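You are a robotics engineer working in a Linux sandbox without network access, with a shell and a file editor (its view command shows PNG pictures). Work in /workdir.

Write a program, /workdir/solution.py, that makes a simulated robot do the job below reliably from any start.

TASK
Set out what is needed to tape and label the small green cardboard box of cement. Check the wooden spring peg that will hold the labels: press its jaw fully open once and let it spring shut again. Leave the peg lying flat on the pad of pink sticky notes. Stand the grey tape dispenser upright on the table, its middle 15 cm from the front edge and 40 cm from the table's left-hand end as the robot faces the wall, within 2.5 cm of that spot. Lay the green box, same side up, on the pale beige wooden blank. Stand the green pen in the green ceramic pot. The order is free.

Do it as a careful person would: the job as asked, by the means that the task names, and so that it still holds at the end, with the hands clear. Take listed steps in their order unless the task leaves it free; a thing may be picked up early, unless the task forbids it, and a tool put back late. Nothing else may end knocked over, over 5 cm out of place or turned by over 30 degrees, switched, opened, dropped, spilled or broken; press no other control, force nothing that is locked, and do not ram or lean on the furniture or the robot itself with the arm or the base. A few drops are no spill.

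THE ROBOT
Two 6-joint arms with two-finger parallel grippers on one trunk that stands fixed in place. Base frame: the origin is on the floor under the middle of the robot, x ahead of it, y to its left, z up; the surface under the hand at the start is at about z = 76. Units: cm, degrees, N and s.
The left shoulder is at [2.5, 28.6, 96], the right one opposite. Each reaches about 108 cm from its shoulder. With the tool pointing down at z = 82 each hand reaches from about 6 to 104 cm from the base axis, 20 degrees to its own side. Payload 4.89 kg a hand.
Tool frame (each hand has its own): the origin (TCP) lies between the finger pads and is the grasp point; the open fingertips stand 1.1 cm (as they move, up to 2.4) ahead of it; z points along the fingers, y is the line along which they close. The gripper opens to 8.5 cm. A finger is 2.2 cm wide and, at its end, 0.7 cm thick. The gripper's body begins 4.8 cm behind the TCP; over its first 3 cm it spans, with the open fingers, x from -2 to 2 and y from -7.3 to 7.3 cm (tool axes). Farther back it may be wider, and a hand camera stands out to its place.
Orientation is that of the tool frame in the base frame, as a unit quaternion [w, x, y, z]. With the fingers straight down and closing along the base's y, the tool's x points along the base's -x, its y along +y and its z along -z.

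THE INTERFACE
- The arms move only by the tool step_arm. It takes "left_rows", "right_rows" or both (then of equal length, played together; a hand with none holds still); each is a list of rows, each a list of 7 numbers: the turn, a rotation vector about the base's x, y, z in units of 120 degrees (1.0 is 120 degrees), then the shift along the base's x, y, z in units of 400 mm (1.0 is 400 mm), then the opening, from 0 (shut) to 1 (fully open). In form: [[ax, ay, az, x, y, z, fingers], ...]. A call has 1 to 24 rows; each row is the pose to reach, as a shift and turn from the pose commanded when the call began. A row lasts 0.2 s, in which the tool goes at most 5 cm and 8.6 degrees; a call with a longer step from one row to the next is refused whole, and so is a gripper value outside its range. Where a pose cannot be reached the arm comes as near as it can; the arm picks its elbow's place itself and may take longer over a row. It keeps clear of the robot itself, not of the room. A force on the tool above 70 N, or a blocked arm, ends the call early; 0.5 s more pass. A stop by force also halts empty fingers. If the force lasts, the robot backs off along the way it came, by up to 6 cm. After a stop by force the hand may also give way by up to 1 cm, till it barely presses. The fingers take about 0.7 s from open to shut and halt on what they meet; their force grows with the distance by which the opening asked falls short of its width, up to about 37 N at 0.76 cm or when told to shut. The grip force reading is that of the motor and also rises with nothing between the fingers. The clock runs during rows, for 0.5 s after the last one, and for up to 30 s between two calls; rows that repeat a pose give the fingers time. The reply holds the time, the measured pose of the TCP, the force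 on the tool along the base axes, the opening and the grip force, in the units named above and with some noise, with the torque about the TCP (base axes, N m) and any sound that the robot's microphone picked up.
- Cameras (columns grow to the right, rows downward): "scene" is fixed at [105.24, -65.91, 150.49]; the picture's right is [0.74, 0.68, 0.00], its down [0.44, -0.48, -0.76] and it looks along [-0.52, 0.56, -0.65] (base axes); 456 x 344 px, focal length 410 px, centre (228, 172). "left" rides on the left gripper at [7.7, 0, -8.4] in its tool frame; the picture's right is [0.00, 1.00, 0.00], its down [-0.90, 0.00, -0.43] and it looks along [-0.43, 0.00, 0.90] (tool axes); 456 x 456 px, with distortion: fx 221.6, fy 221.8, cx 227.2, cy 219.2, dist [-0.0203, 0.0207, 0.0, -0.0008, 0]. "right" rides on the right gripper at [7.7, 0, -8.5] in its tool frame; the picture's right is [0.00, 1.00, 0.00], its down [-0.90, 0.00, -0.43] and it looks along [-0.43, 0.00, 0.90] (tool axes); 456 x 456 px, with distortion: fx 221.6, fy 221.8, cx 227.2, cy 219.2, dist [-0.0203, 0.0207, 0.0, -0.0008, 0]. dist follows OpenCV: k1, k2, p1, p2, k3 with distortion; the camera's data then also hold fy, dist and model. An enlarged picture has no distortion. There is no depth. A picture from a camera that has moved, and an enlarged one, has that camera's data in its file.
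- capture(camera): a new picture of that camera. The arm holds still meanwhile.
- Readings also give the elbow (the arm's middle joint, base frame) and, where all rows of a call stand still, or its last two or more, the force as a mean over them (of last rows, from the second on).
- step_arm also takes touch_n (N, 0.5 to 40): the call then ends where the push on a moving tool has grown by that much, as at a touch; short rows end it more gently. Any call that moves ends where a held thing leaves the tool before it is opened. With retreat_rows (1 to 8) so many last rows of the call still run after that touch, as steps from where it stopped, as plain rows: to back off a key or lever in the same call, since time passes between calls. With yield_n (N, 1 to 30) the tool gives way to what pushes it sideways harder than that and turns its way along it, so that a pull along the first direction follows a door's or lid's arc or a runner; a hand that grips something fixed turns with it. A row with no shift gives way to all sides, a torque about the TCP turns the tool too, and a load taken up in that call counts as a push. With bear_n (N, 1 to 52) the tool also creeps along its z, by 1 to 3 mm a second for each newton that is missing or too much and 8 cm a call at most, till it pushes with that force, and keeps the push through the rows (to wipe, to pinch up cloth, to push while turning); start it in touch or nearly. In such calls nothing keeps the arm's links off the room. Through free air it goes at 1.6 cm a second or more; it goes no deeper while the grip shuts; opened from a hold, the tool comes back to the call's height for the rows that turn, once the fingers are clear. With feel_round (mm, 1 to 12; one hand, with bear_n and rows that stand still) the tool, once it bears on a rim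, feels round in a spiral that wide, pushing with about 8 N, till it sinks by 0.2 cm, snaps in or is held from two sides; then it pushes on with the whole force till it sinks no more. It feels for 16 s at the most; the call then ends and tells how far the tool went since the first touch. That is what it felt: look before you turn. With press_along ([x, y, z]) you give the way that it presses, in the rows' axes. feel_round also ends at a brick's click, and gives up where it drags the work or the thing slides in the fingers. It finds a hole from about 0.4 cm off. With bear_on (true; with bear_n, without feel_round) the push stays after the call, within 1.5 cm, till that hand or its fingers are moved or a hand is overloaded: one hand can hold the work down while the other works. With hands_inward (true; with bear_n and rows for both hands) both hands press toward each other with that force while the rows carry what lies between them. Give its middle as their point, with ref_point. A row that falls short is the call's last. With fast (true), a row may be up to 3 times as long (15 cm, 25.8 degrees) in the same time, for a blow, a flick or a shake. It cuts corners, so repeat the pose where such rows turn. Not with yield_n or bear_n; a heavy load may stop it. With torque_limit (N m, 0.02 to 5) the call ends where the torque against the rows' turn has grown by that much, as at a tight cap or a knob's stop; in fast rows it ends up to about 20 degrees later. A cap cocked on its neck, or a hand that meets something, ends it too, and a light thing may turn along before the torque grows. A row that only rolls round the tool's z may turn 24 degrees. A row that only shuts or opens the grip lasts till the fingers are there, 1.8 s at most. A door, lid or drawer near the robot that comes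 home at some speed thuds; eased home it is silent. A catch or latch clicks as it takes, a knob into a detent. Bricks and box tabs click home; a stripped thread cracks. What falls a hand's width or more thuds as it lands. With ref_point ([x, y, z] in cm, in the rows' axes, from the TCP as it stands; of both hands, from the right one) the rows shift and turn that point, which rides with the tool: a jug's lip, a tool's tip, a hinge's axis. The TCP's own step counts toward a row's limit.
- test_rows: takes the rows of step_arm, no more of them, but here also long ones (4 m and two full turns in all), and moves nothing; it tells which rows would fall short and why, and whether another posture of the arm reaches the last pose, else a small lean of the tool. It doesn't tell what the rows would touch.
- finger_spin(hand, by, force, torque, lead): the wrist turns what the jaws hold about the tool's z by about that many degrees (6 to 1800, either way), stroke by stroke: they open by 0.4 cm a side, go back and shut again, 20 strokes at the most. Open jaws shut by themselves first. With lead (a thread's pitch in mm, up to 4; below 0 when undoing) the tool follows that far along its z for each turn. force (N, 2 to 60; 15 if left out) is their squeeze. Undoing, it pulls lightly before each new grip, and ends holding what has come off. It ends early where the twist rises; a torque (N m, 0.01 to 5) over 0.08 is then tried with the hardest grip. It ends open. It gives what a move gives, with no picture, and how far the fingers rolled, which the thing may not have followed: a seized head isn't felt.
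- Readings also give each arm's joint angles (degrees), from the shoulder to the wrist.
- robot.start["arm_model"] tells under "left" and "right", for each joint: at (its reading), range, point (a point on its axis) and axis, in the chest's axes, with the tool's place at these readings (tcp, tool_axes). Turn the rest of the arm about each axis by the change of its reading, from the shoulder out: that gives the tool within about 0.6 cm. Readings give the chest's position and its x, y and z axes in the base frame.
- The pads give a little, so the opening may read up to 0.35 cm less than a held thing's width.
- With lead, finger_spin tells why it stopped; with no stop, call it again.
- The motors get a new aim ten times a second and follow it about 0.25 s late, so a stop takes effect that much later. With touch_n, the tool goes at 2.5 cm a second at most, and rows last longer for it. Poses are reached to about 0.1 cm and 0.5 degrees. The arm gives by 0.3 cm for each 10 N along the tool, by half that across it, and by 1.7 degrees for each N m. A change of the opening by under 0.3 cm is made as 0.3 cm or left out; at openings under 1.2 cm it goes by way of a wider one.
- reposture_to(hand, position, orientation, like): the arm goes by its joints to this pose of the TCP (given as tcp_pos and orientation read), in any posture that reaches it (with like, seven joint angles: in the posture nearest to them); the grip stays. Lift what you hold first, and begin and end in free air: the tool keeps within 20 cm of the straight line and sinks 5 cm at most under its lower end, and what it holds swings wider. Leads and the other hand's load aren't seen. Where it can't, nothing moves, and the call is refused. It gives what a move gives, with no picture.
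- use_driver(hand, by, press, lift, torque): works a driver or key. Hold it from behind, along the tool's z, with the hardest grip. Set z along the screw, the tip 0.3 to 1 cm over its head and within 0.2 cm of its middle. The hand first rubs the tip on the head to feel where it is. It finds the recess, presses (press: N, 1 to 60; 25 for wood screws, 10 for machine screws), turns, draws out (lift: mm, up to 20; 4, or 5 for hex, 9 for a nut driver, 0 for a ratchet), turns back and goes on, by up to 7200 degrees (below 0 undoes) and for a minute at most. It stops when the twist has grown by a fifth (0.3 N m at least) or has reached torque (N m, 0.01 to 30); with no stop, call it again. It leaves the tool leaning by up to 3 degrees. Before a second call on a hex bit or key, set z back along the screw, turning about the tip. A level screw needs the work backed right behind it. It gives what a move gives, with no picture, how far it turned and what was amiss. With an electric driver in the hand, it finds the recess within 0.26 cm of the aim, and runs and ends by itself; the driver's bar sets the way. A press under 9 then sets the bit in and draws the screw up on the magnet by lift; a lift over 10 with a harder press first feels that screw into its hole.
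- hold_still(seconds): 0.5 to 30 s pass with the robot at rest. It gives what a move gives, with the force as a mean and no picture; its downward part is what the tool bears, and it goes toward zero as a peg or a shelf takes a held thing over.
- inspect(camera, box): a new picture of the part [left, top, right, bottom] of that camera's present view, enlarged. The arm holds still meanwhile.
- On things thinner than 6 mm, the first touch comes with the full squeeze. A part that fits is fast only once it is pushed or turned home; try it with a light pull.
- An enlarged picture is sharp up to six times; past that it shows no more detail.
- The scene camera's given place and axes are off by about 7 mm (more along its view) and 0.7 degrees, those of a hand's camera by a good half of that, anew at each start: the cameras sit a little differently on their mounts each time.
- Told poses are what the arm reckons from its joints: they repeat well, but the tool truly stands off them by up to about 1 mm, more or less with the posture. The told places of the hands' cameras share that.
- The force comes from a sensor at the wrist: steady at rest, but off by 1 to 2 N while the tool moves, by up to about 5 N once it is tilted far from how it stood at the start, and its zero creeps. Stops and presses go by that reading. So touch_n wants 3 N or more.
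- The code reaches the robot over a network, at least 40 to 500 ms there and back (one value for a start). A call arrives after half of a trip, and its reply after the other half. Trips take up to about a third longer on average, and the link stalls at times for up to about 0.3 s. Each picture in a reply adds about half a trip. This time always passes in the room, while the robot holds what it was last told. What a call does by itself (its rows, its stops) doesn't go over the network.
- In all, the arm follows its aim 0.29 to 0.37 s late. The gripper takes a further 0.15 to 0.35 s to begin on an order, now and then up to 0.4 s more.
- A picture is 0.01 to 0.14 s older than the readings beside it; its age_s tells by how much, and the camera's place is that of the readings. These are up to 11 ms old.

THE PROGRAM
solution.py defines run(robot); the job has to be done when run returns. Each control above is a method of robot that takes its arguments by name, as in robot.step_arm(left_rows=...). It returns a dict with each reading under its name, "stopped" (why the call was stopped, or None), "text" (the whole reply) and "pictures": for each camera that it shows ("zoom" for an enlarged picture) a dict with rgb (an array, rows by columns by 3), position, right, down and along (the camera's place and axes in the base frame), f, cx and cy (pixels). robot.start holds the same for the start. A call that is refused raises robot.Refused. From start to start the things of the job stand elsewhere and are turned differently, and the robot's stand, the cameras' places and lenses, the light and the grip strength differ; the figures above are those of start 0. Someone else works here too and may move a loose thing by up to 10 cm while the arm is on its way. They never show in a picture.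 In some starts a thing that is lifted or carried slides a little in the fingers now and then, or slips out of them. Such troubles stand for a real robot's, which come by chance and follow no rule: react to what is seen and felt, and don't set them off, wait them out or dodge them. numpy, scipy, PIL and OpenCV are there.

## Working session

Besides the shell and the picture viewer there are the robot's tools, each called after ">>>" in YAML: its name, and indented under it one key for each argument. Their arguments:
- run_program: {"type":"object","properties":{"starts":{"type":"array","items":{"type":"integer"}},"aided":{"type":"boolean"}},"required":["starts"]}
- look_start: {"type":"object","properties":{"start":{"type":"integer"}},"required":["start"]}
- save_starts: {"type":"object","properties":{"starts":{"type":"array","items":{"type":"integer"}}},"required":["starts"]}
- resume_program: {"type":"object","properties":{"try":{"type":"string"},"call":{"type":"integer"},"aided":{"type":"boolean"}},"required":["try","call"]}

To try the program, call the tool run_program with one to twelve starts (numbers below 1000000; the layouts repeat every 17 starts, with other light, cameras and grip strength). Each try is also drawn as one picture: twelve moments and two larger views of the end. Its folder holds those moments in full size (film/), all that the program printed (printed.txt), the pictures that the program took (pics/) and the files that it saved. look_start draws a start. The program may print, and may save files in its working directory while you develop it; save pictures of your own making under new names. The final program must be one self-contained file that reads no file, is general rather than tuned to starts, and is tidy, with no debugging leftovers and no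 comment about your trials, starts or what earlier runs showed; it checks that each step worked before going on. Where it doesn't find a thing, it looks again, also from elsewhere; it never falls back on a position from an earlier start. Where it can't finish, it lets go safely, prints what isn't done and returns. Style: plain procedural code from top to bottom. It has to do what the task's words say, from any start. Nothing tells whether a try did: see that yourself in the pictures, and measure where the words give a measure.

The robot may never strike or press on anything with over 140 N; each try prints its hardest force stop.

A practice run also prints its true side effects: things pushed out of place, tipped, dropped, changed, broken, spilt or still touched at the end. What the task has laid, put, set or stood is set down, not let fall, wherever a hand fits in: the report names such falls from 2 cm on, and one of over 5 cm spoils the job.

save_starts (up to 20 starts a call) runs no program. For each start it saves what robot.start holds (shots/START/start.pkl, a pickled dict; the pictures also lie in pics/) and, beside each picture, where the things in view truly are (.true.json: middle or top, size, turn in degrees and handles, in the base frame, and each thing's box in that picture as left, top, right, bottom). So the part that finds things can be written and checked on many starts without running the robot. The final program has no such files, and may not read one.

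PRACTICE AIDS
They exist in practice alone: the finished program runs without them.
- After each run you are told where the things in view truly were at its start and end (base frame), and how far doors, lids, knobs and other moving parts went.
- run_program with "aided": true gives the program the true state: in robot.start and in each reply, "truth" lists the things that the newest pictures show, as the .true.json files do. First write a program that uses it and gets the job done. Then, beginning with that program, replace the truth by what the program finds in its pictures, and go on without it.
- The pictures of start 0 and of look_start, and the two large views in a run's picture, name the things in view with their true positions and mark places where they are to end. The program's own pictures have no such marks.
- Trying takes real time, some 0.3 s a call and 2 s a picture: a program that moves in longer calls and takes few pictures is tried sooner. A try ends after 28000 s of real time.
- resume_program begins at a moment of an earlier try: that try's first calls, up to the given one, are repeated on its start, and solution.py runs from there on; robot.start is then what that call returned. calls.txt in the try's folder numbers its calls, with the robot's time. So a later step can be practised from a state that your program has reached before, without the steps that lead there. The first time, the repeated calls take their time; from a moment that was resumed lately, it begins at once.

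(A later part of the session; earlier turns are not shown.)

```bash
cd /workdir && cat dev/final.sh && wc -l dev/b_*.py && cat dev/b_motion.py dev/b_plan.py
```

```text
cd /workdir; cat dev/b_motion.py dev/b_plan.py dev/b_vision.py dev/b_job.py | grep -v '^ *trace(' > solution.py; python -m py_compile solution.py
  417 dev/b_job.py
   26 dev/b_log.py
  205 dev/b_motion.py
  202 dev/b_plan.py
  247 dev/b_vision.py
 1097 total
import itertools
import math

import cv2
import numpy as np
from scipy import ndimage
from scipy.optimize import minimize
from scipy.spatial import cKDTree
from scipy.spatial.transform import Rotation
from scipy.stats import siegelslopes

TABLE_Z = 76.0
HANDS = ("left", "right")
SIDE = {"left": 1.0, "right": -1.0}
FULL_OPENING = 8.5
TRAVEL_Z = TABLE_Z + 20.0

state = {}


class Setback(Exception):
    """A step did not work; the job that it belongs to may be tried again."""


class Slip(Setback):
    """The held thing has left the fingers."""


def wrap(angle):
    return (angle + 180.0) % 360.0 - 180.0


def heading(yaw):
    return np.array([math.cos(math.radians(yaw)), math.sin(math.radians(yaw)), 0.0])


def turned(yaw, pitch=0.0):
    cy, sy, _ = heading(yaw)
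    cp, sp, _ = heading(pitch)
    return np.array([[cy * cp, -sy, cy * sp], [sy * cp, cy, sy * sp], [-sp, 0.0, cp]])


def tool_axes(pose):
    return turned(pose[3], 180.0 + pose[4])


def tool_pose(local, target, yaw, pitch):
    """The pose that brings a point of the tool frame to a point of the room."""
    return np.array([*(target - turned(yaw, 180.0 + pitch) @ local), yaw, pitch])


def raised(pose, by):
    return pose + np.array([0.0, 0.0, by, 0.0, 0.0])


def tip_reach(opening):
    """How far the fingertips stand ahead of the TCP."""
    return float(np.interp(opening, [0.0, 2.5, 4.2, 5.9, 8.5], [2.38, 2.38, 2.22, 1.9, 1.08]))


def arm_bearing(hand, wrist):
    dx, dy = wrist[0] - 6.0, wrist[1] - 42.0 * SIDE[hand]
    return math.degrees(math.atan2(dy, dx) + SIDE[hand] * math.asin(13.4 / max(math.hypot(dx, dy), 14.0)))


def unwound(hand, pose):
    """The same pose with its yaw counted the way the wrist has to turn to it."""
    bearing = arm_bearing(hand, pose[:3] - 24.2 * tool_axes(pose)[:, 2])
    return np.array([*pose[:3], bearing + wrap(pose[3] - bearing), pose[4]])


def wrist_joints(hand, pose):
    axes = tool_axes(pose)
    outer = pose[:3] - 24.2 * axes[:, 2]
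    normal = heading(arm_bearing(hand, outer) + 90.0)
    link = np.cross(axes[:, 2], normal)
    return outer, outer - 10.0 * link / np.linalg.norm(link), normal


def in_reach(hand, pose):
    axes = tool_axes(pose)
    outer, inner, normal = wrist_joints(hand, pose)
    arm = inner + 13.4 * SIDE[hand] * normal - np.array([6.0, 42.0 * SIDE[hand], 96.0])
    roll_ok = (outer - inner) @ axes[:, 0] < 9.85
    own_side = min(pose[1] * SIDE[hand], outer[1] * SIDE[hand]) > -38.0
    return 22.0 < np.linalg.norm(arm) < 81.2 and roll_ok and own_side and abs(axes[:, 2] @ normal) < 0.85


def reading(hand, name):
    return state["readings"][f"{hand}_{name}"]


def pose_of(hand):
    w, x, y, z = reading(hand, "orientation")
    axes = Rotation.from_quat([x, y, z, w]).as_matrix()
    yaw = math.degrees(math.atan2(-axes[0, 1], axes[1, 1]))
    pitch = math.degrees(math.atan2(axes[2, 0], -axes[2, 2]))
    return unwound(hand, np.array([*reading(hand, "tcp_pos"), yaw, pitch]))


def between(poses, stride, turn):
    """Poses along a chain of straight moves, without the first one."""
    path = []
    for a, b in zip(poses, poses[1:]):
        count = max(1, math.ceil(max(np.linalg.norm(b[:3] - a[:3]) / stride, np.linalg.norm(b[3:] - a[3:]) / turn)))
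        path += [a + (b - a) * (i + 1) / count for i in range(count)]
    return path


def send(rows, **options):
    """Plays rows of [turn in degrees, shift in cm] and tells why they ended early, if they did."""
    scale = np.array([120.0] * 3 + [40.0] * 3)
    for hand in rows:
        grip = min(1.0, state["opening"][hand] / FULL_OPENING)
        options[f"{hand}_rows"] = [[*map(float, row / scale), grip] for row in rows[hand]]
    try:
        state["readings"] = state["robot"].step_arm(**options)
    except state["robot"].Refused as refusal:
        raise Setback(f"a move was refused: {refusal}")
    stop = state["readings"]["stopped"]
    if stop and "left the tool" in stop:
        raise Slip("it slipped out of the fingers")
    if stop and "touch_n" not in options:
        raise Setback(stop)
    return stop


def follow(paths, **options):
    origin = {hand: pose_of(hand) for hand in paths}
    length = max(len(path) for path in paths.values())
    chunk = 10 if options.get("fast") else 21
    for first in range(0, length, chunk):
        rows = {}
        for hand, path in paths.items():
            poses = [path[min(i, len(path) - 1)] for i in range(first, min(first + chunk, length))]
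            back = tool_axes(origin[hand]).T
            turns = [Rotation.from_matrix(tool_axes(pose) @ back).as_rotvec(degrees=True) for pose in poses]
            rows[hand] = [np.array([*turn, *(pose - origin[hand])[:3]]) for turn, pose in zip(turns, poses)]
            origin[hand] = poses[-1]
        if send(rows, **options):
            return True
    for hand in paths:
        miss = np.abs(pose_of(hand) - unwound(hand, origin[hand]))
        if miss[:3].max() > 1.0 or miss[3:].max() > 4.0:
            raise Setback(f"the {hand} arm fell short of its aim")
    return False


def move(hand, *poses, stride=4.5, turn=8.0, **options):
    """Moves through the poses; True if a touch ended the move."""
    chain = [pose_of(hand)] + [unwound(hand, pose) for pose in poses]
    return follow({hand: between(chain, stride, turn)}, **options)


def sweep(goals):
    """Takes empty hands briskly through free air, all at once."""
    follow({hand: between([pose_of(hand), unwound(hand, np.array(goal, float))], 8.0, 16.0)
            for hand, goal in goals.items()}, fast=True)


def set_opening(hand, opening):
    state["opening"][hand] = opening
    send({hand: [np.zeros(6)]})
    return reading(hand, "grip_width")


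def home_pose(hand):
    return np.array([38.0, 58.0 * SIDE[hand], TABLE_Z + 32.0, 0.0, 0.0])


def aloft(hand, pose):
    """A pose at travelling height over another, drawn in toward home as far as the arm's reach asks."""
    high = raised(pose, max(0.0, TRAVEL_Z - pose[2]))
    inward = (home_pose(hand) - high) * [1.0, 1.0, 0.0, 0.0, 1.0]
    return next((high + share * inward for share in np.arange(0.0, 1.0, 0.05) if in_reach(hand, high + share * inward)),
                high + inward)


def rise(hand):
    pose = pose_of(hand)
    if pose[2] < TRAVEL_Z - 1.0:
        lift = max([0.0] + [dz for dz in np.linspace(0.0, TRAVEL_Z - pose[2], 10) if in_reach(hand, raised(pose, dz))])
        move(hand, raised(pose, lift), aloft(hand, pose))


def park(hand):
    if np.linalg.norm(pose_of(hand)[:3] - home_pose(hand)[:3]) > 3.0:
        rise(hand)
        state["opening"][hand] = FULL_OPENING
        sweep({hand: home_pose(hand)})


def travel(hand, pose):
    """Brings the empty, open hand to a pose by way of free air, the other hand out of the way."""
    park("right" if hand == "left" else "left")
    state["busy hand"] = hand
    shift = unwound(hand, pose) - pose_of(hand)
    if np.linalg.norm(shift[:2]) > 3.0 or np.abs(shift[3:]).max() > 20.0:
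        rise(hand)
        state["opening"][hand] = FULL_OPENING
        sweep({hand: aloft(hand, pose)})
    if np.abs(unwound(hand, pose) - pose_of(hand)).max() > 0.3:
        move(hand, pose)
    if reading(hand, "grip_width") < FULL_OPENING - 0.3:
        set_opening(hand, FULL_OPENING)


SIZE = {"peg": (7.2, 1.0, 1.2), "pad": (7.6, 7.6, 1.0), "dispenser": (15.0, 5.8, 7.2), "box": (10.4, 2.2, 4.6),
        "blank": (8.0, 5.6, 0.6), "pen": (14.2, 1.1, 1.1), "pot": (6.6, 6.6, 7.5)}
# opening on the way in, height of the fingertips over the thing's foot, opening asked in the grip
GRIP = {"peg": (3.0, 0.2, 0.0), "dispenser": (8.5, 1.3, 0.0), "box": (4.6, 0.4, 1.9), "pen": (3.0, 0.15, 0.0)}
BASE = {"peg": "pad", "dispenser": None, "box": "blank", "pen": "pot"}
PEN_LEAN = 18.0
POT_FLOOR = 0.8


def block_points(size, spacing=0.7):
    ticks = [np.linspace(-s / 2, s / 2, math.ceil(s / spacing) + 1) for s in size]
    points = np.stack(np.meshgrid(*ticks), -1).reshape(-1, 3)
    points = points[(np.abs(points) >= np.array(size) / 2 - 1e-6).any(1)]
    return points + [0.0, 0.0, size[2] / 2]


def solid_points(name, spacing=0.7):
    points = block_points(SIZE[name], spacing)
    if name == "pot":
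        radius = np.linalg.norm(points[:, :2], axis=1, keepdims=True)
        points[:, :2] *= np.minimum(1.0, SIZE["pot"][0] / 2 / np.maximum(radius, 1e-6))
    if name == "dispenser":
        points[:, 2] = np.minimum(points[:, 2], np.where(np.abs(points[:, 1]) < 1.5, 7.2, 6.0))
    return points


def offset_on(place, points):
    """Where points of the room lie in the frame of a place."""
    return (points - place[:3]) @ turned(place[3])


def covers(name, points, margin=0.0):
    """Whether points lie within the footprint of a thing whose place is known."""
    if name not in state["places"]:
        return False
    return (np.abs(offset_on(state["places"][name], points)[..., :2]) < np.array(SIZE[name][:2]) / 2 + margin).all(-1)


def lies_on(name, place):
    """The flat thing under the middle of a place, if there is one."""
    return next((base for base in ("pad", "blank") if name in BASE and covers(base, place[:3])), None)


def on_table(points, margin):
    offset = offset_on(state["corner"], points)
    return (offset[..., 0] > margin) & (offset[..., 1] < -margin)


def obstacles(*ignored):
    clouds = [state["clutter"]]
    for name, place in state["places"].items():
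        if name not in ignored:
            clouds.append(solid_points(name) @ turned(place[3]).T + place[:3])
        if name == "pot" and "pen" in state["done"]:
            clouds.append(block_points((9.0, 9.0, 6.0), 1.5) + place[:3] + [0.0, 0.0, SIZE["pot"][2]])
    return cKDTree(np.vstack(clouds))


def hand_spheres(opening):
    """Spheres [x, y, z, radius] in the tool frame that cover fingers, gripper, camera and wrist."""
    half, tip = opening / 2, tip_reach(opening)
    knuckle = 5.4 + 0.11 * opening
    finger = [(half + 0.35, tip - 0.4, 0.4), (half + 0.5, tip - 1.3, 0.5), (half + 0.6, tip - 2.3, 0.6),
              (half + 0.7, tip - 3.4, 0.7), (half + 1.5, tip - 4.4, 0.9), (half + 2.3, tip - 5.2, 1.0),
              ((half + 2.3 + knuckle) / 2, tip / 2 - 6.3, 1.0), (knuckle, -7.2, 1.1), (knuckle, -9.0, 1.1)]
    spheres = [(x, side * y, z, r) for y, z, r in finger for side in (-1, 1) for x in (-0.75, 0.75)]
    spheres += [(0.0, y, -7.0, 2.2) for y in (-2.0, 2.0)]
    spheres += [(0.0, 0.0, z, 4.4) for z in (-11.0, -15.0, -19.0)] + [(0.0, 0.0, -24.2, 6.0)]
    spheres += [(8.4, 0.0, -9.8, 2.8), (5.0, 0.0, -11.5, 2.0), (-5.0, 0.0, -8.8, 2.2)]
    return np.array(spheres)


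def clearances(tree, spheres, poses):
    centres = np.array([spheres[:, :3] @ tool_axes(pose).T + pose[:3] for pose in poses])
    return np.minimum(2.0, (tree.query(centres, distance_upper_bound=8.0)[0] - spheres[:, 3]).min(1))


def stance_cost(hand, tree, spheres, pose, lift):
    """How awkward it is to come down to a pose from above; infinite out of reach."""
    if not (in_reach(hand, pose) and in_reach(hand, raised(pose, lift))):
        return math.inf
    gap = clearances(tree, spheres, [raised(pose, dz) for dz in (0.0, 1.5, 3.0, 5.0)]).min()
    return 4.0 * (2.0 - gap) ** 2 + abs(wrap(unwound(hand, pose)[3] - arm_bearing(hand, pose[:3]))) / 180.0


def hand_cost(hand):
    """The hand already at work is preferred, unless its camera keeps missing what it looks for."""
    return 1.0 * (hand != state["busy hand"]) + 2.0 * max(0, state["misses"][hand] - 1)


def grips(name):
    """Every way to take a thing: its cost, the tool's pose and how the thing then sits in the tool frame."""
    place = state["places"][name]
    if name == "pen":
        choices = [(flip, pitch, 2.6, flip / 60.0 + abs(pitch - 25.0) / 20.0) for flip in (0.0, 180.0) for pitch in (25.0, 15.0)]
    else:
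        pitches = (0.0, -10.0, 10.0) if name == "dispenser" else (0.0, -10.0, 10.0, -20.0, 20.0, -30.0, 30.0)
        choices = [(flip, pitch, along, abs(pitch) / 8.0 + 1.5 * abs(along))
                   for flip in (0.0, 180.0) for pitch in pitches for along in ((0.0, -1.5, 1.5) if name == "box" else (0.0,))]
    for flip, pitch, along, cost in choices:
        yaw = place[3] + flip
        height = GRIP[name][1] + 1.1 * abs(math.sin(math.radians(pitch)))
        tips = place[:3] + along * heading(yaw) + [0.0, 0.0, height]
        pose = tool_pose([0.0, 0.0, tip_reach(SIZE[name][1])], tips, yaw, pitch)
        yield cost, pose, {"name": name, "foot": (place[:3] - pose[:3]) @ tool_axes(pose), "pitch": pitch}


def nearest(options, pose):
    """The option whose pose is most like the given one."""
    return min(options, key=lambda option: np.abs(wrap(option[1] - pose)).sum())


def load_spheres(hold):
    points = solid_points(hold["name"], 1.5) @ turned(0.0, 180.0 + hold["pitch"]) + hold["foot"]
    return np.column_stack([points, np.zeros(len(points))])


def drops(hold, goal):
    """Every way to set a held thing down at a goal: its cost and the tool's pose."""
    level = turned(0.0, 180.0 + hold["pitch"])
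    low_end = hold["foot"] + np.array([-SIZE["pen"][0] / 2, 0.0, SIZE["pen"][2] / 2]) @ level
    for cost, spot, yaw in goal["spots"]:
        for turn in (yaw, yaw + 180.0):
            if goal["on"] == "pot":
                yield cost, tool_pose(low_end, spot + heading(turn), turn, hold["pitch"] - 90.0 + PEN_LEAN)
            else:
                yield cost, tool_pose(hold["foot"], spot, turn, hold["pitch"])


def dispenser_spot():
    return state["corner"][:3] + turned(state["corner"][3]) @ [15.0, -40.0, 0.0]


def goal_of(name):
    """What a thing is to end on, and the spots and yaws that will do, each with its cost."""
    base, turns = BASE[name], np.arange(-90.0, 90.0, 15.0)
    if base is None:
        return {"on": None, "spots": [(abs(turn) / 15.0, dispenser_spot(), state["places"][name][3] + turn) for turn in turns]}
    place = state["places"][base]
    top = place[:3] + [0.0, 0.0, POT_FLOOR if base == "pot" else SIZE[base][2]]
    return {"on": base, "spots": [(abs(turn) / 10.0 if base == "blank" else 0.0, top, place[3] + turn) for turn in turns]}


def halfway_goal(name):
    """Spots between the arms where one hand can leave a thing for the other."""
    spots = floor_grid((35.0, -12.0), (70.0, 13.0), 6.0).reshape(-1, 3) + [0.0, 0.0, TABLE_Z]
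    return {"on": None, "spots": [(abs(spot[1]) / 6.0, spot, state["places"][name][3]) for spot in spots[on_table(spots, 10.0)]]}


def best_drop(hand, hold, goal, start, tree):
    spheres = np.vstack([hand_spheres(GRIP[hold["name"]][0]), load_spheres(hold)])
    best = (math.inf, None)
    for cost, pose in sorted(drops(hold, goal), key=lambda option: option[0]):
        cost += abs(unwound(hand, pose)[3] - unwound(hand, start)[3]) / 120.0
        if cost < best[0]:
            best = min(best, (cost + stance_cost(hand, tree, spheres, pose, 10.0), pose), key=lambda option: option[0])
    return best


def plan_transfer(name, goal, ignored=()):
    """The cheapest hand and grip that reach both the thing and its goal."""
    at_start = obstacles(name, lies_on(name, state["places"][name]), *ignored)
    at_goal = obstacles(name, goal["on"], *ignored)
    spheres = hand_spheres(GRIP[name][0])
    options = [(cost + stance_cost(hand, at_start, spheres, pose, 10.0) + hand_cost(hand), hand, pose, hold)
               for cost, pose, hold in grips(name) for hand in HANDS]
    best = (math.inf, None, None)
    for cost, hand, pose, hold in sorted(options, key=lambda option: option[0]):
        if cost < best[0]:
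            best = min(best, (cost + best_drop(hand, hold, goal, pose, at_goal)[0], hand, pose), key=lambda option: option[0])
    return best


def plan_carry(hand, hold, start, end):
    """Waypoints that take a load from one pose to another, no higher than the things between ask."""
    tree = obstacles(hold["name"])
    spheres = np.vstack([hand_spheres(SIZE[hold["name"]][1]), load_spheres(hold)])
    start, end = unwound(hand, start), unwound(hand, end)
    across = np.array([start[1] - end[1], end[0] - start[0], 0.0, 0.0, 0.0])
    across /= max(np.linalg.norm(across), 1e-6)
    routes = [(lift + abs(detour) / 8.0 + abs(along - 0.5) / 2 + abs(spun - along) / 2, lift, detour, along, spun)
              for lift in (0.0, 1.0, 2.0, 3.0, 4.5, 6.0, 8.0, 11.0, 14.0) for detour in (0.0, 5.0, -5.0, 10.0, -10.0, 16.0, -16.0)
              for along in (0.5, 0.0, 1.0) for spun in (0.5, 0.0, 1.0)]
    best = (math.inf, None)
    for cost, lift, detour, along, spun in sorted(routes):
        if cost >= best[0]:
            break
        first, last = raised(start, lift), raised(end, max(0.0, start[2] + lift - end[2]))
        chain = [first, first + (last - first) * [along, along, spun, spun, spun] + detour * across, last]
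        if lift and last[2] == end[2]:
            chain[1] = raised(chain[1], spun * lift)
        path = np.array([first] + between(chain, 1.5, 8.0))
        if (detour and not on_table(chain[1][:3], 5.0)) or not all(in_reach(hand, pose) for pose in path[::2]):
            cost += 100.0
        if cost < best[0]:
            gaps = clearances(tree, spheres, path)
            steps = np.arange(len(path))
            wanted = np.minimum(1.5, np.minimum(max(gaps[0], 0.3) + 0.4 * steps, max(gaps[-1], 0.3) + 0.4 * steps[::-1]))
            best = min(best, (cost + 12.0 * max(0.0, (wanted - gaps).max()), chain), key=lambda option: option[0])
    return best[1]
```

```bash
cd /workdir && cat dev/b_vision.py
```

```text
def slab(x0, x1, half_width, z0, z1):
    return np.array([(x, y, z) for x in (x0, x1) for y in (-half_width, half_width) for z in (z0, z1)])


def drum(radius, z0, z1):
    return np.array([radius * heading(yaw) + [0.0, 0.0, z] for yaw in range(0, 360, 20) for z in (z0, z1)])


# the convex parts by which each thing is known: material and corners in the thing's own frame
LOOKS = {
    "peg": [("pale", slab(-3.6, 3.6, 0.5, 1.0, 1.1))],
    "pad": [("pink", slab(-3.8, 3.8, 3.8, 0.7, 1.0))],
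    "blank": [("pale", slab(-4.0, 4.0, 2.8, 0.5, 0.6))],
    "pen": [("green", slab(-2.3, 6.3, 0.5, 0.4, 0.7)), ("black", slab(-5.6, -2.3, 0.5, 0.4, 0.7))],
    "box": [("green", slab(-5.2, 1.6, 1.1, 0.3, 2.2)), ("cream", slab(1.6, 5.2, 1.1, 2.0, 2.2))],
    "dispenser": [("plastic", np.vstack([slab(-7.5, 7.5, 2.9, 0.5, 2.0), slab(-7.3, 7.3, 2.6, 5.0, 5.0)])),
                  ("cream", slab(-6.0, 6.0, 0.95, 5.5, 6.5))],
    "pot": [("teal", drum(3.3, 7.0, 7.5))],
}
# the least outline contrast at which a thing counts as seen from close by; from afar less will do
LIKENESS = {"peg": 0.5, "pad": 0.4, "blank": 0.35, "pen": 0.5, "box": 0.38, "dispenser": 0.35, "pot": 0.35}
# larger things, a part of which may pass for a thin one
LOOKALIKES = {"peg": ("blank", "dispenser", "box"), "pen": ("pot", "box", "dispenser")}
# where the hands look from: x, y of the point between them, yaw and pitch
STATIONS = [(58.0, -14.0, 0.0, 0.0), (40.0, -14.0, 0.0, 0.0), (40.0, 16.0, 0.0, 0.0), (58.0, 16.0, 0.0, 0.0),
            (76.0, 14.0, 0.0, -10.0), (76.0, -14.0, 0.0, -10.0),
            (74.0, -14.0, -140.0, 15.0), (77.0, 0.0, -140.0, 15.0), (74.0, 14.0, -140.0, 15.0)]


def ramp(values, zero, one):
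    return np.clip((values - zero) / (one - zero), 0.0, 1.0)


def band(values, middle, flat, limit):
    return ramp(np.abs(values - middle), limit, flat)


def tones_of(rgb):
    """Redness, blueness and lightness of each pixel, counted from those of the table's wood."""
    logs = np.log(cv2.GaussianBlur(rgb.astype(np.float32), (0, 0), 0.8) + 6.0)
    tones = np.dstack([logs[..., 0] - logs[..., 1], logs[..., 2] - logs[..., 1], logs[..., 1]])
    lit = tones[::3, ::3].reshape(-1, 3)
    lit = lit[lit[:, 2] > min(3.3, np.median(lit[:, 2]))]
    yellowest = np.median(lit[lit[:, 1] <= np.percentile(lit[:, 1], 10)], axis=0)
    distance = np.abs((lit[:, :2] - yellowest[:2]) / [0.08, 0.15]).max(1)
    tones -= np.median(lit[distance <= max(1.0, distance.min())], axis=0)
    red_clipped = (rgb[..., 0] > 246) & ((rgb[..., 1] < 240) | (tones[..., 1] < 0.35))
    tones[red_clipped, 0] = np.maximum(tones[red_clipped, 0], 0.0)
    return tones


def materials(tones):
    """How much each pixel looks like each material, from 0 to 1."""
    red, blue, light = np.moveaxis(tones, 2, 0)
    wood = band(red, 0.0, 0.06, 0.11) * band(blue, -0.02, 0.1, 0.17)
    shine = light - cv2.blur(light * wood, (51, 51)) / (cv2.blur(wood, (51, 51)) + 0.01)
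    maps = {
        "wood": wood,
        "paper": band(red, -0.22, 0.08, 0.14) * ramp(blue, 0.35, 0.45) * ramp(light, 0.25, 0.45),
        "pale": ramp(1.5 * red + blue + 0.12 * shine, 0.06, 0.18) * band(red, 0.0, 0.08, 0.13) * ramp(blue, 0.4, 0.3) * ramp(shine, -0.4, -0.1),
        "pink": ramp(red, -0.19, -0.1) * ramp(blue, 0.4, 0.52) * ramp(light, -0.5, -0.2),
        "green": ramp(red, -0.24, -0.44) * ramp(blue + 0.3 * red, 0.3, 0.2),
        "teal": ramp(red, -0.24, -0.38) * ramp(blue + 0.3 * red, 0.12, 0.24),
        "grey": band(red, -0.2, 0.1, 0.17) * ramp(blue, 0.15, 0.4) * ramp(light, 0.55, 0.35),
        "cream": band(red, -0.15, 0.06, 0.11) * band(blue, 0.21, 0.12, 0.22) * ramp(light, -0.7, -0.4),
        "black": ramp(light, -0.25, -0.75) * ramp(blue, 0.1, 0.28) * ramp(red, -0.4, -0.3),
    }
    maps["plastic"] = np.minimum(1.0, maps["grey"] + maps["cream"] + maps["black"])
    return {name: np.float32(values) for name, values in maps.items()}


def project(view, points):
    x, y, z = np.moveaxis((points - view["position"]) @ view["axes"].T, -1, 0)
    x, y = x / np.maximum(z, 0.5), y / np.maximum(z, 0.5)
    spread = np.minimum(x * x + y * y, 3.0)
    scale = view["f"] * (1.0 + view["dist"][0] * spread + view["dist"][1] * spread ** 2)
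    return np.float32(np.stack([view["cx"] + scale * x, view["cy"] + scale * y], -1))


def sample(image, pixels):
    return cv2.remap(image, pixels, None, cv2.INTER_LINEAR)


def hand_parts(opening):
    """Convex pieces, in the tool frame, of what the hand hides from its own camera."""
    half, tip = opening / 2, tip_reach(opening)
    outlines = [(1.25, [(half - 0.1, tip + 0.15), (half + 0.8, tip + 0.15), (half - 0.1, tip - 3.9), (half + 1.5, tip - 1.6)]),
                (1.7, [(half + 0.3, tip - 3.7), (half + 2.4, tip - 4.1), (0.6, -7.0), (7.0, -7.2)])]
    parts = [np.array([(x, side * y, z) for x in (-depth, depth) for y, z in outline])
             for depth, outline in outlines for side in (-1, 1)]
    return parts + [slab(-6.5, 2.0, 3.0, -7.5, -5.2)]


def make_view(hand, picture, pose, opening, load=None):
    axes = np.array([picture["right"], picture["down"], picture["along"]])
    view = {"axes": axes, "position": picture["position"] + state["camera shift"][hand] @ axes, "f": picture["f"],
            "cx": picture["cx"] - 0.5, "cy": picture["cy"] - 0.5, "dist": picture.get("dist", (0.0, 0.0)),
            "tones": np.float32(tones_of(picture["rgb"])), "clear": np.ones(picture["rgb"].shape[:2], np.float32)}
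    view["maps"] = materials(view["tones"])
    for part in hand_parts(opening) + ([] if load is None else [load]):
        outline = cv2.convexHull(project(view, part @ tool_axes(pose).T + pose[:3]))
        cv2.fillConvexPoly(view["clear"], np.int32(outline.round()), 0.0)
    view["clear"] = cv2.erode(view["clear"], np.ones((5, 5)))
    return view


def camera_shift(hand, pictures, pose, opening):
    """Where the camera truly sits on its mount, from where its pictures show the open fingertips."""
    warmth = np.max([np.float32(p["rgb"][..., 0]) - p["rgb"][..., 2] for p in pictures], axis=0)
    state["camera shift"][hand] = np.zeros(3)
    view = make_view(hand, pictures[-1], pose, opening)
    corners = np.array([(x, side * (opening / 2 + 0.06), tip_reach(opening)) for side in (-1, 1) for x in (0.95, -0.95)])
    corners = corners @ tool_axes(pose).T + pose[:3]
    seen = []
    for top, inner in project(view, corners).reshape(2, 2, 2):
        left, up = int(inner[0]) - 30, int(top[1]) - 25
        window = cv2.resize(warmth[up:up + 75, left:left + 60], None, fx=4, fy=4, interpolation=cv2.INTER_CUBIC)
        dark = ndimage.label(window < 0.45 * np.percentile(window, 85) + 0.55 * np.percentile(window, 5))[0]
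        rows, columns = np.nonzero(dark == np.bincount(dark[dark > 0]).argmax())
        edge = np.percentile(columns[rows < rows.min() + 160], 99.5 if inner[0] < view["cx"] else 0.5)
        seen += [up - 0.4 + np.percentile(rows, 0.3) / 4, left - 0.4 + edge / 4]

    def misfit(shift):
        pixels = project({**view, "position": view["position"] + shift @ view["axes"]}, corners)
        return np.sum((pixels[[0, 1, 2, 3], [1, 0, 1, 0]] - seen) ** 2) + shift @ shift

    best = minimize(misfit, np.zeros(3), method="Powell")
    return best.x if best.fun < 12.0 and np.linalg.norm(best.x) < 1.5 else np.zeros(3)


def outline_match(parts, place, view, reach):
    """Contrast across a thing's outline as it would show at a place: its sum, the length in sight and the whole length."""
    totals = np.zeros(3)
    steps = (np.arange(12) + 0.5)[:, None, None] / 12
    scale = view["f"] / max((place[:3] - view["position"]) @ view["axes"][2], 3.0)
    offsets = np.maximum(reach * scale, 1.0) * np.array([-1.0, -0.5, 0.5, 1.0])[:, None, None, None]
    for material, corners in parts:
        outline = cv2.convexHull(project(view, corners @ turned(place[3]).T + place[:3]))[:, 0]
        edges = np.roll(outline, -1, axis=0) - outline
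        lengths = np.maximum(np.linalg.norm(edges, axis=1), 1e-3)
        outward = edges[:, ::-1] * [1.0, -1.0] / lengths[:, None]
        pixels = np.float32(outline + steps * edges + offsets * outward).reshape(4, -1, 2)
        values, weights = sample(view["maps"][material], pixels), sample(view["clear"], pixels).min(0) * np.tile(lengths, 12) / 12
        totals += [weights @ (values[:2].mean(0) - values[2:].mean(0)), weights.sum(), lengths.sum()]
    return totals


def fit(parts, guess, views):
    """The place near a guess that suits the views best, and how well it does, from 0 to 1."""
    _, seen, whole = np.transpose([outline_match(parts, guess, view, 0.4) for view in views])
    order = np.argsort(-seen * seen / whole)
    views = [views[i] for i in order[:5] if i == order[0] or seen[i] > 0.5 * whole[i]]
    length, width, _ = np.ptp(np.vstack([corners for _, corners in parts]), axis=0)
    units = np.array([[1.0, 0.0, 0.0, 0.0], [0.0, 1.0, 0.0, 0.0], [0.0, 0.0, 0.0, 90.0 / length]])
    place = np.array(guess, float)
    for reach in (0.3 + 0.12 * width, 0.35):
        best = minimize(lambda step: -sum(outline_match(parts, place + step @ units, view, reach)[0] for view in views),
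                        np.zeros(3), method="Nelder-Mead",
                        options={"initial_simplex": np.vstack([np.zeros(3), reach * np.eye(3)]), "xatol": 0.02, "fatol": 0.3})
        place = place + best.x @ units
    contrast, seen, whole = np.sum([outline_match(parts, place, view, 0.45) for view in views], axis=0)
    return place, contrast / max(seen, 0.75 * whole)


def floor_grid(low, high, cell):
    return np.stack(np.meshgrid(np.arange(low[0], high[0], cell), np.arange(low[1], high[1], cell), [0.0], indexing="ij"), -1)[:, :, 0]


def from_above(views, material, points):
    """A material's map on a level grid of points, steep and near views counting most."""
    total, weight = 0.0, 1e-12
    for view in views:
        pixels, ray = project(view, points), view["position"] - points
        trust = sample(view["clear"], pixels) * ray[..., 2] ** 4 / np.sum(ray * ray, -1) ** 3
        total, weight = total + trust * sample(view["maps"][material], pixels), weight + trust
    return np.float32(total / weight)


def candidates(name, views, low, high, count):
    """The places within a rectangle where the thing's footprint suits the views best."""
    cell, margin = 0.3, SIZE[name][0] / 2 + 1.5
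    grid = floor_grid(low - margin, high + margin, cell)
    middle = int(margin / cell)
    layers = [from_above(views, material, grid + [0.0, 0.0, TABLE_Z + corners[:, 2].mean()]) for material, corners in LOOKS[name]]
    yaws = np.arange(0.0, {"pot": 1.0, "pad": 90.0, "pen": 360.0, "box": 360.0}.get(name, 180.0), 7.5)
    scores = np.zeros((len(yaws), *grid.shape[:2]), np.float32)
    for score, yaw in zip(scores, yaws):
        for layer, (_, corners) in zip(layers, LOOKS[name]):
            inside = np.zeros((2 * middle + 1,) * 2, np.uint8)
            outline = cv2.convexHull(np.float32((corners @ turned(yaw).T)[:, 1::-1] / cell + middle))
            cv2.fillConvexPoly(inside, np.int32(outline * 16), 1, shift=4)
            distance = cv2.distanceTransform(1 - inside, cv2.DIST_L2, 3)
            around = (distance > 1.0) & (distance < 4.0)
            score += cv2.filter2D(layer, -1, np.float32(inside / inside.sum() - around / around.sum()))
    best = scores.max(0) * ((grid[..., :2] >= low) & (grid[..., :2] <= high)).all(-1)
    rows, columns = np.nonzero(best == ndimage.maximum_filter(best, 13))
    order = np.argsort(-best[rows, columns])[:count]
    return [np.array([*grid[i, j, :2], TABLE_Z, yaws[scores[:, i, j].argmax()]]) for i, j in zip(rows[order], columns[order])]


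def table_corner(views):
    """The table's front left corner and the yaw of its side, from where its wood ends."""
    grid = floor_grid((5.0, -50.0), (100.0, 105.0), 0.4) + [0.0, 0.0, TABLE_Z]
    votes = [(sample(view["maps"]["wood"], pixels), sample(view["clear"], pixels))
             for view in views for pixels in [project(view, grid)]]
    seen = np.sum([clear for _, clear in votes], axis=0)
    wood = np.sum([wood * clear for wood, clear in votes], axis=0) > np.maximum(0.75 * seen, 0.5)
    pieces = ndimage.label(ndimage.binary_opening(wood, iterations=3))[0]
    top = pieces == np.bincount(pieces[pieces > 0]).argmax()
    columns = np.nonzero(top.sum(0) > 30)[0]
    front = grid[top.argmax(0)[columns], columns]
    slope, _ = siegelslopes(front[:, 0], front[:, 1])
    axes = turned(-math.degrees(math.atan(slope)))
    rows = np.nonzero(top.sum(1) > 100)[0][8:70]
    left = grid[rows, top.shape[1] - 1 - top[rows, ::-1].argmax(1)]
    corner = axes @ [np.median(front @ axes[:, 0]) - 0.3, np.median(left @ axes[:, 1]) + 0.5, TABLE_Z]
    return np.array([*corner, -math.degrees(math.atan(slope))])


def relief(views, low, high):
    """A grid on the table and the height of what stands on it: no view shows bare table through it, yet it hides some."""
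    grid = floor_grid(low, high, 0.5) + [0.0, 0.0, TABLE_Z]
    eyes = np.array([view["position"] for view in views])[:, None, None]
    layers = [view["clear"][..., None] * np.dstack([view["clear"], view["maps"]["wood"], view["maps"]["paper"]]) for view in views]
    heights, hollow = np.zeros(grid.shape[:2]), False
    for height in np.arange(0.0, 22.0, 0.75):
        votes = np.array([sample(layer, project(view, grid + [0.0, 0.0, height])) for view, layer in zip(views, layers)])
        seen, wood, paper = np.moveaxis(votes.sum(0), 2, 0)
        if height == 0.0:
            bare = cv2.erode(np.float32(wood + paper > 0.2 * seen), np.ones((5, 5)))
            continue
        behind = grid + (grid - eyes) * height / (eyes[..., 2:] - TABLE_Z - height)
        hiding = sum(vote[..., 0] * sample(bare, np.float32(spot[..., 1::-1] - low[::-1]) / 0.5) for vote, spot in zip(votes, behind))
        hollow |= (wood > 0.3 * seen) | (wood + paper > 0.8 * seen)
        heights[~hollow & (wood + paper < 0.6) & (seen > 2.5) & ((hiding > 0.4 * seen) | (height < 2.5))] = height
    return grid, ndimage.median_filter(heights, 3)


def clutter_points(views, low, high):
    """Points that fill whatever stands on the table besides the job's own things."""
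    grid, heights = relief(views, low, high)
    for name in state["places"]:
        heights[covers(name, grid, 1.3)] = 0.0
    columns = [grid[heights > depth] + np.outer(heights[heights > depth] - depth, [0.0, 0.0, 1.0]) for depth in range(21)]
    return np.vstack([np.zeros((1, 3))] + columns)
```

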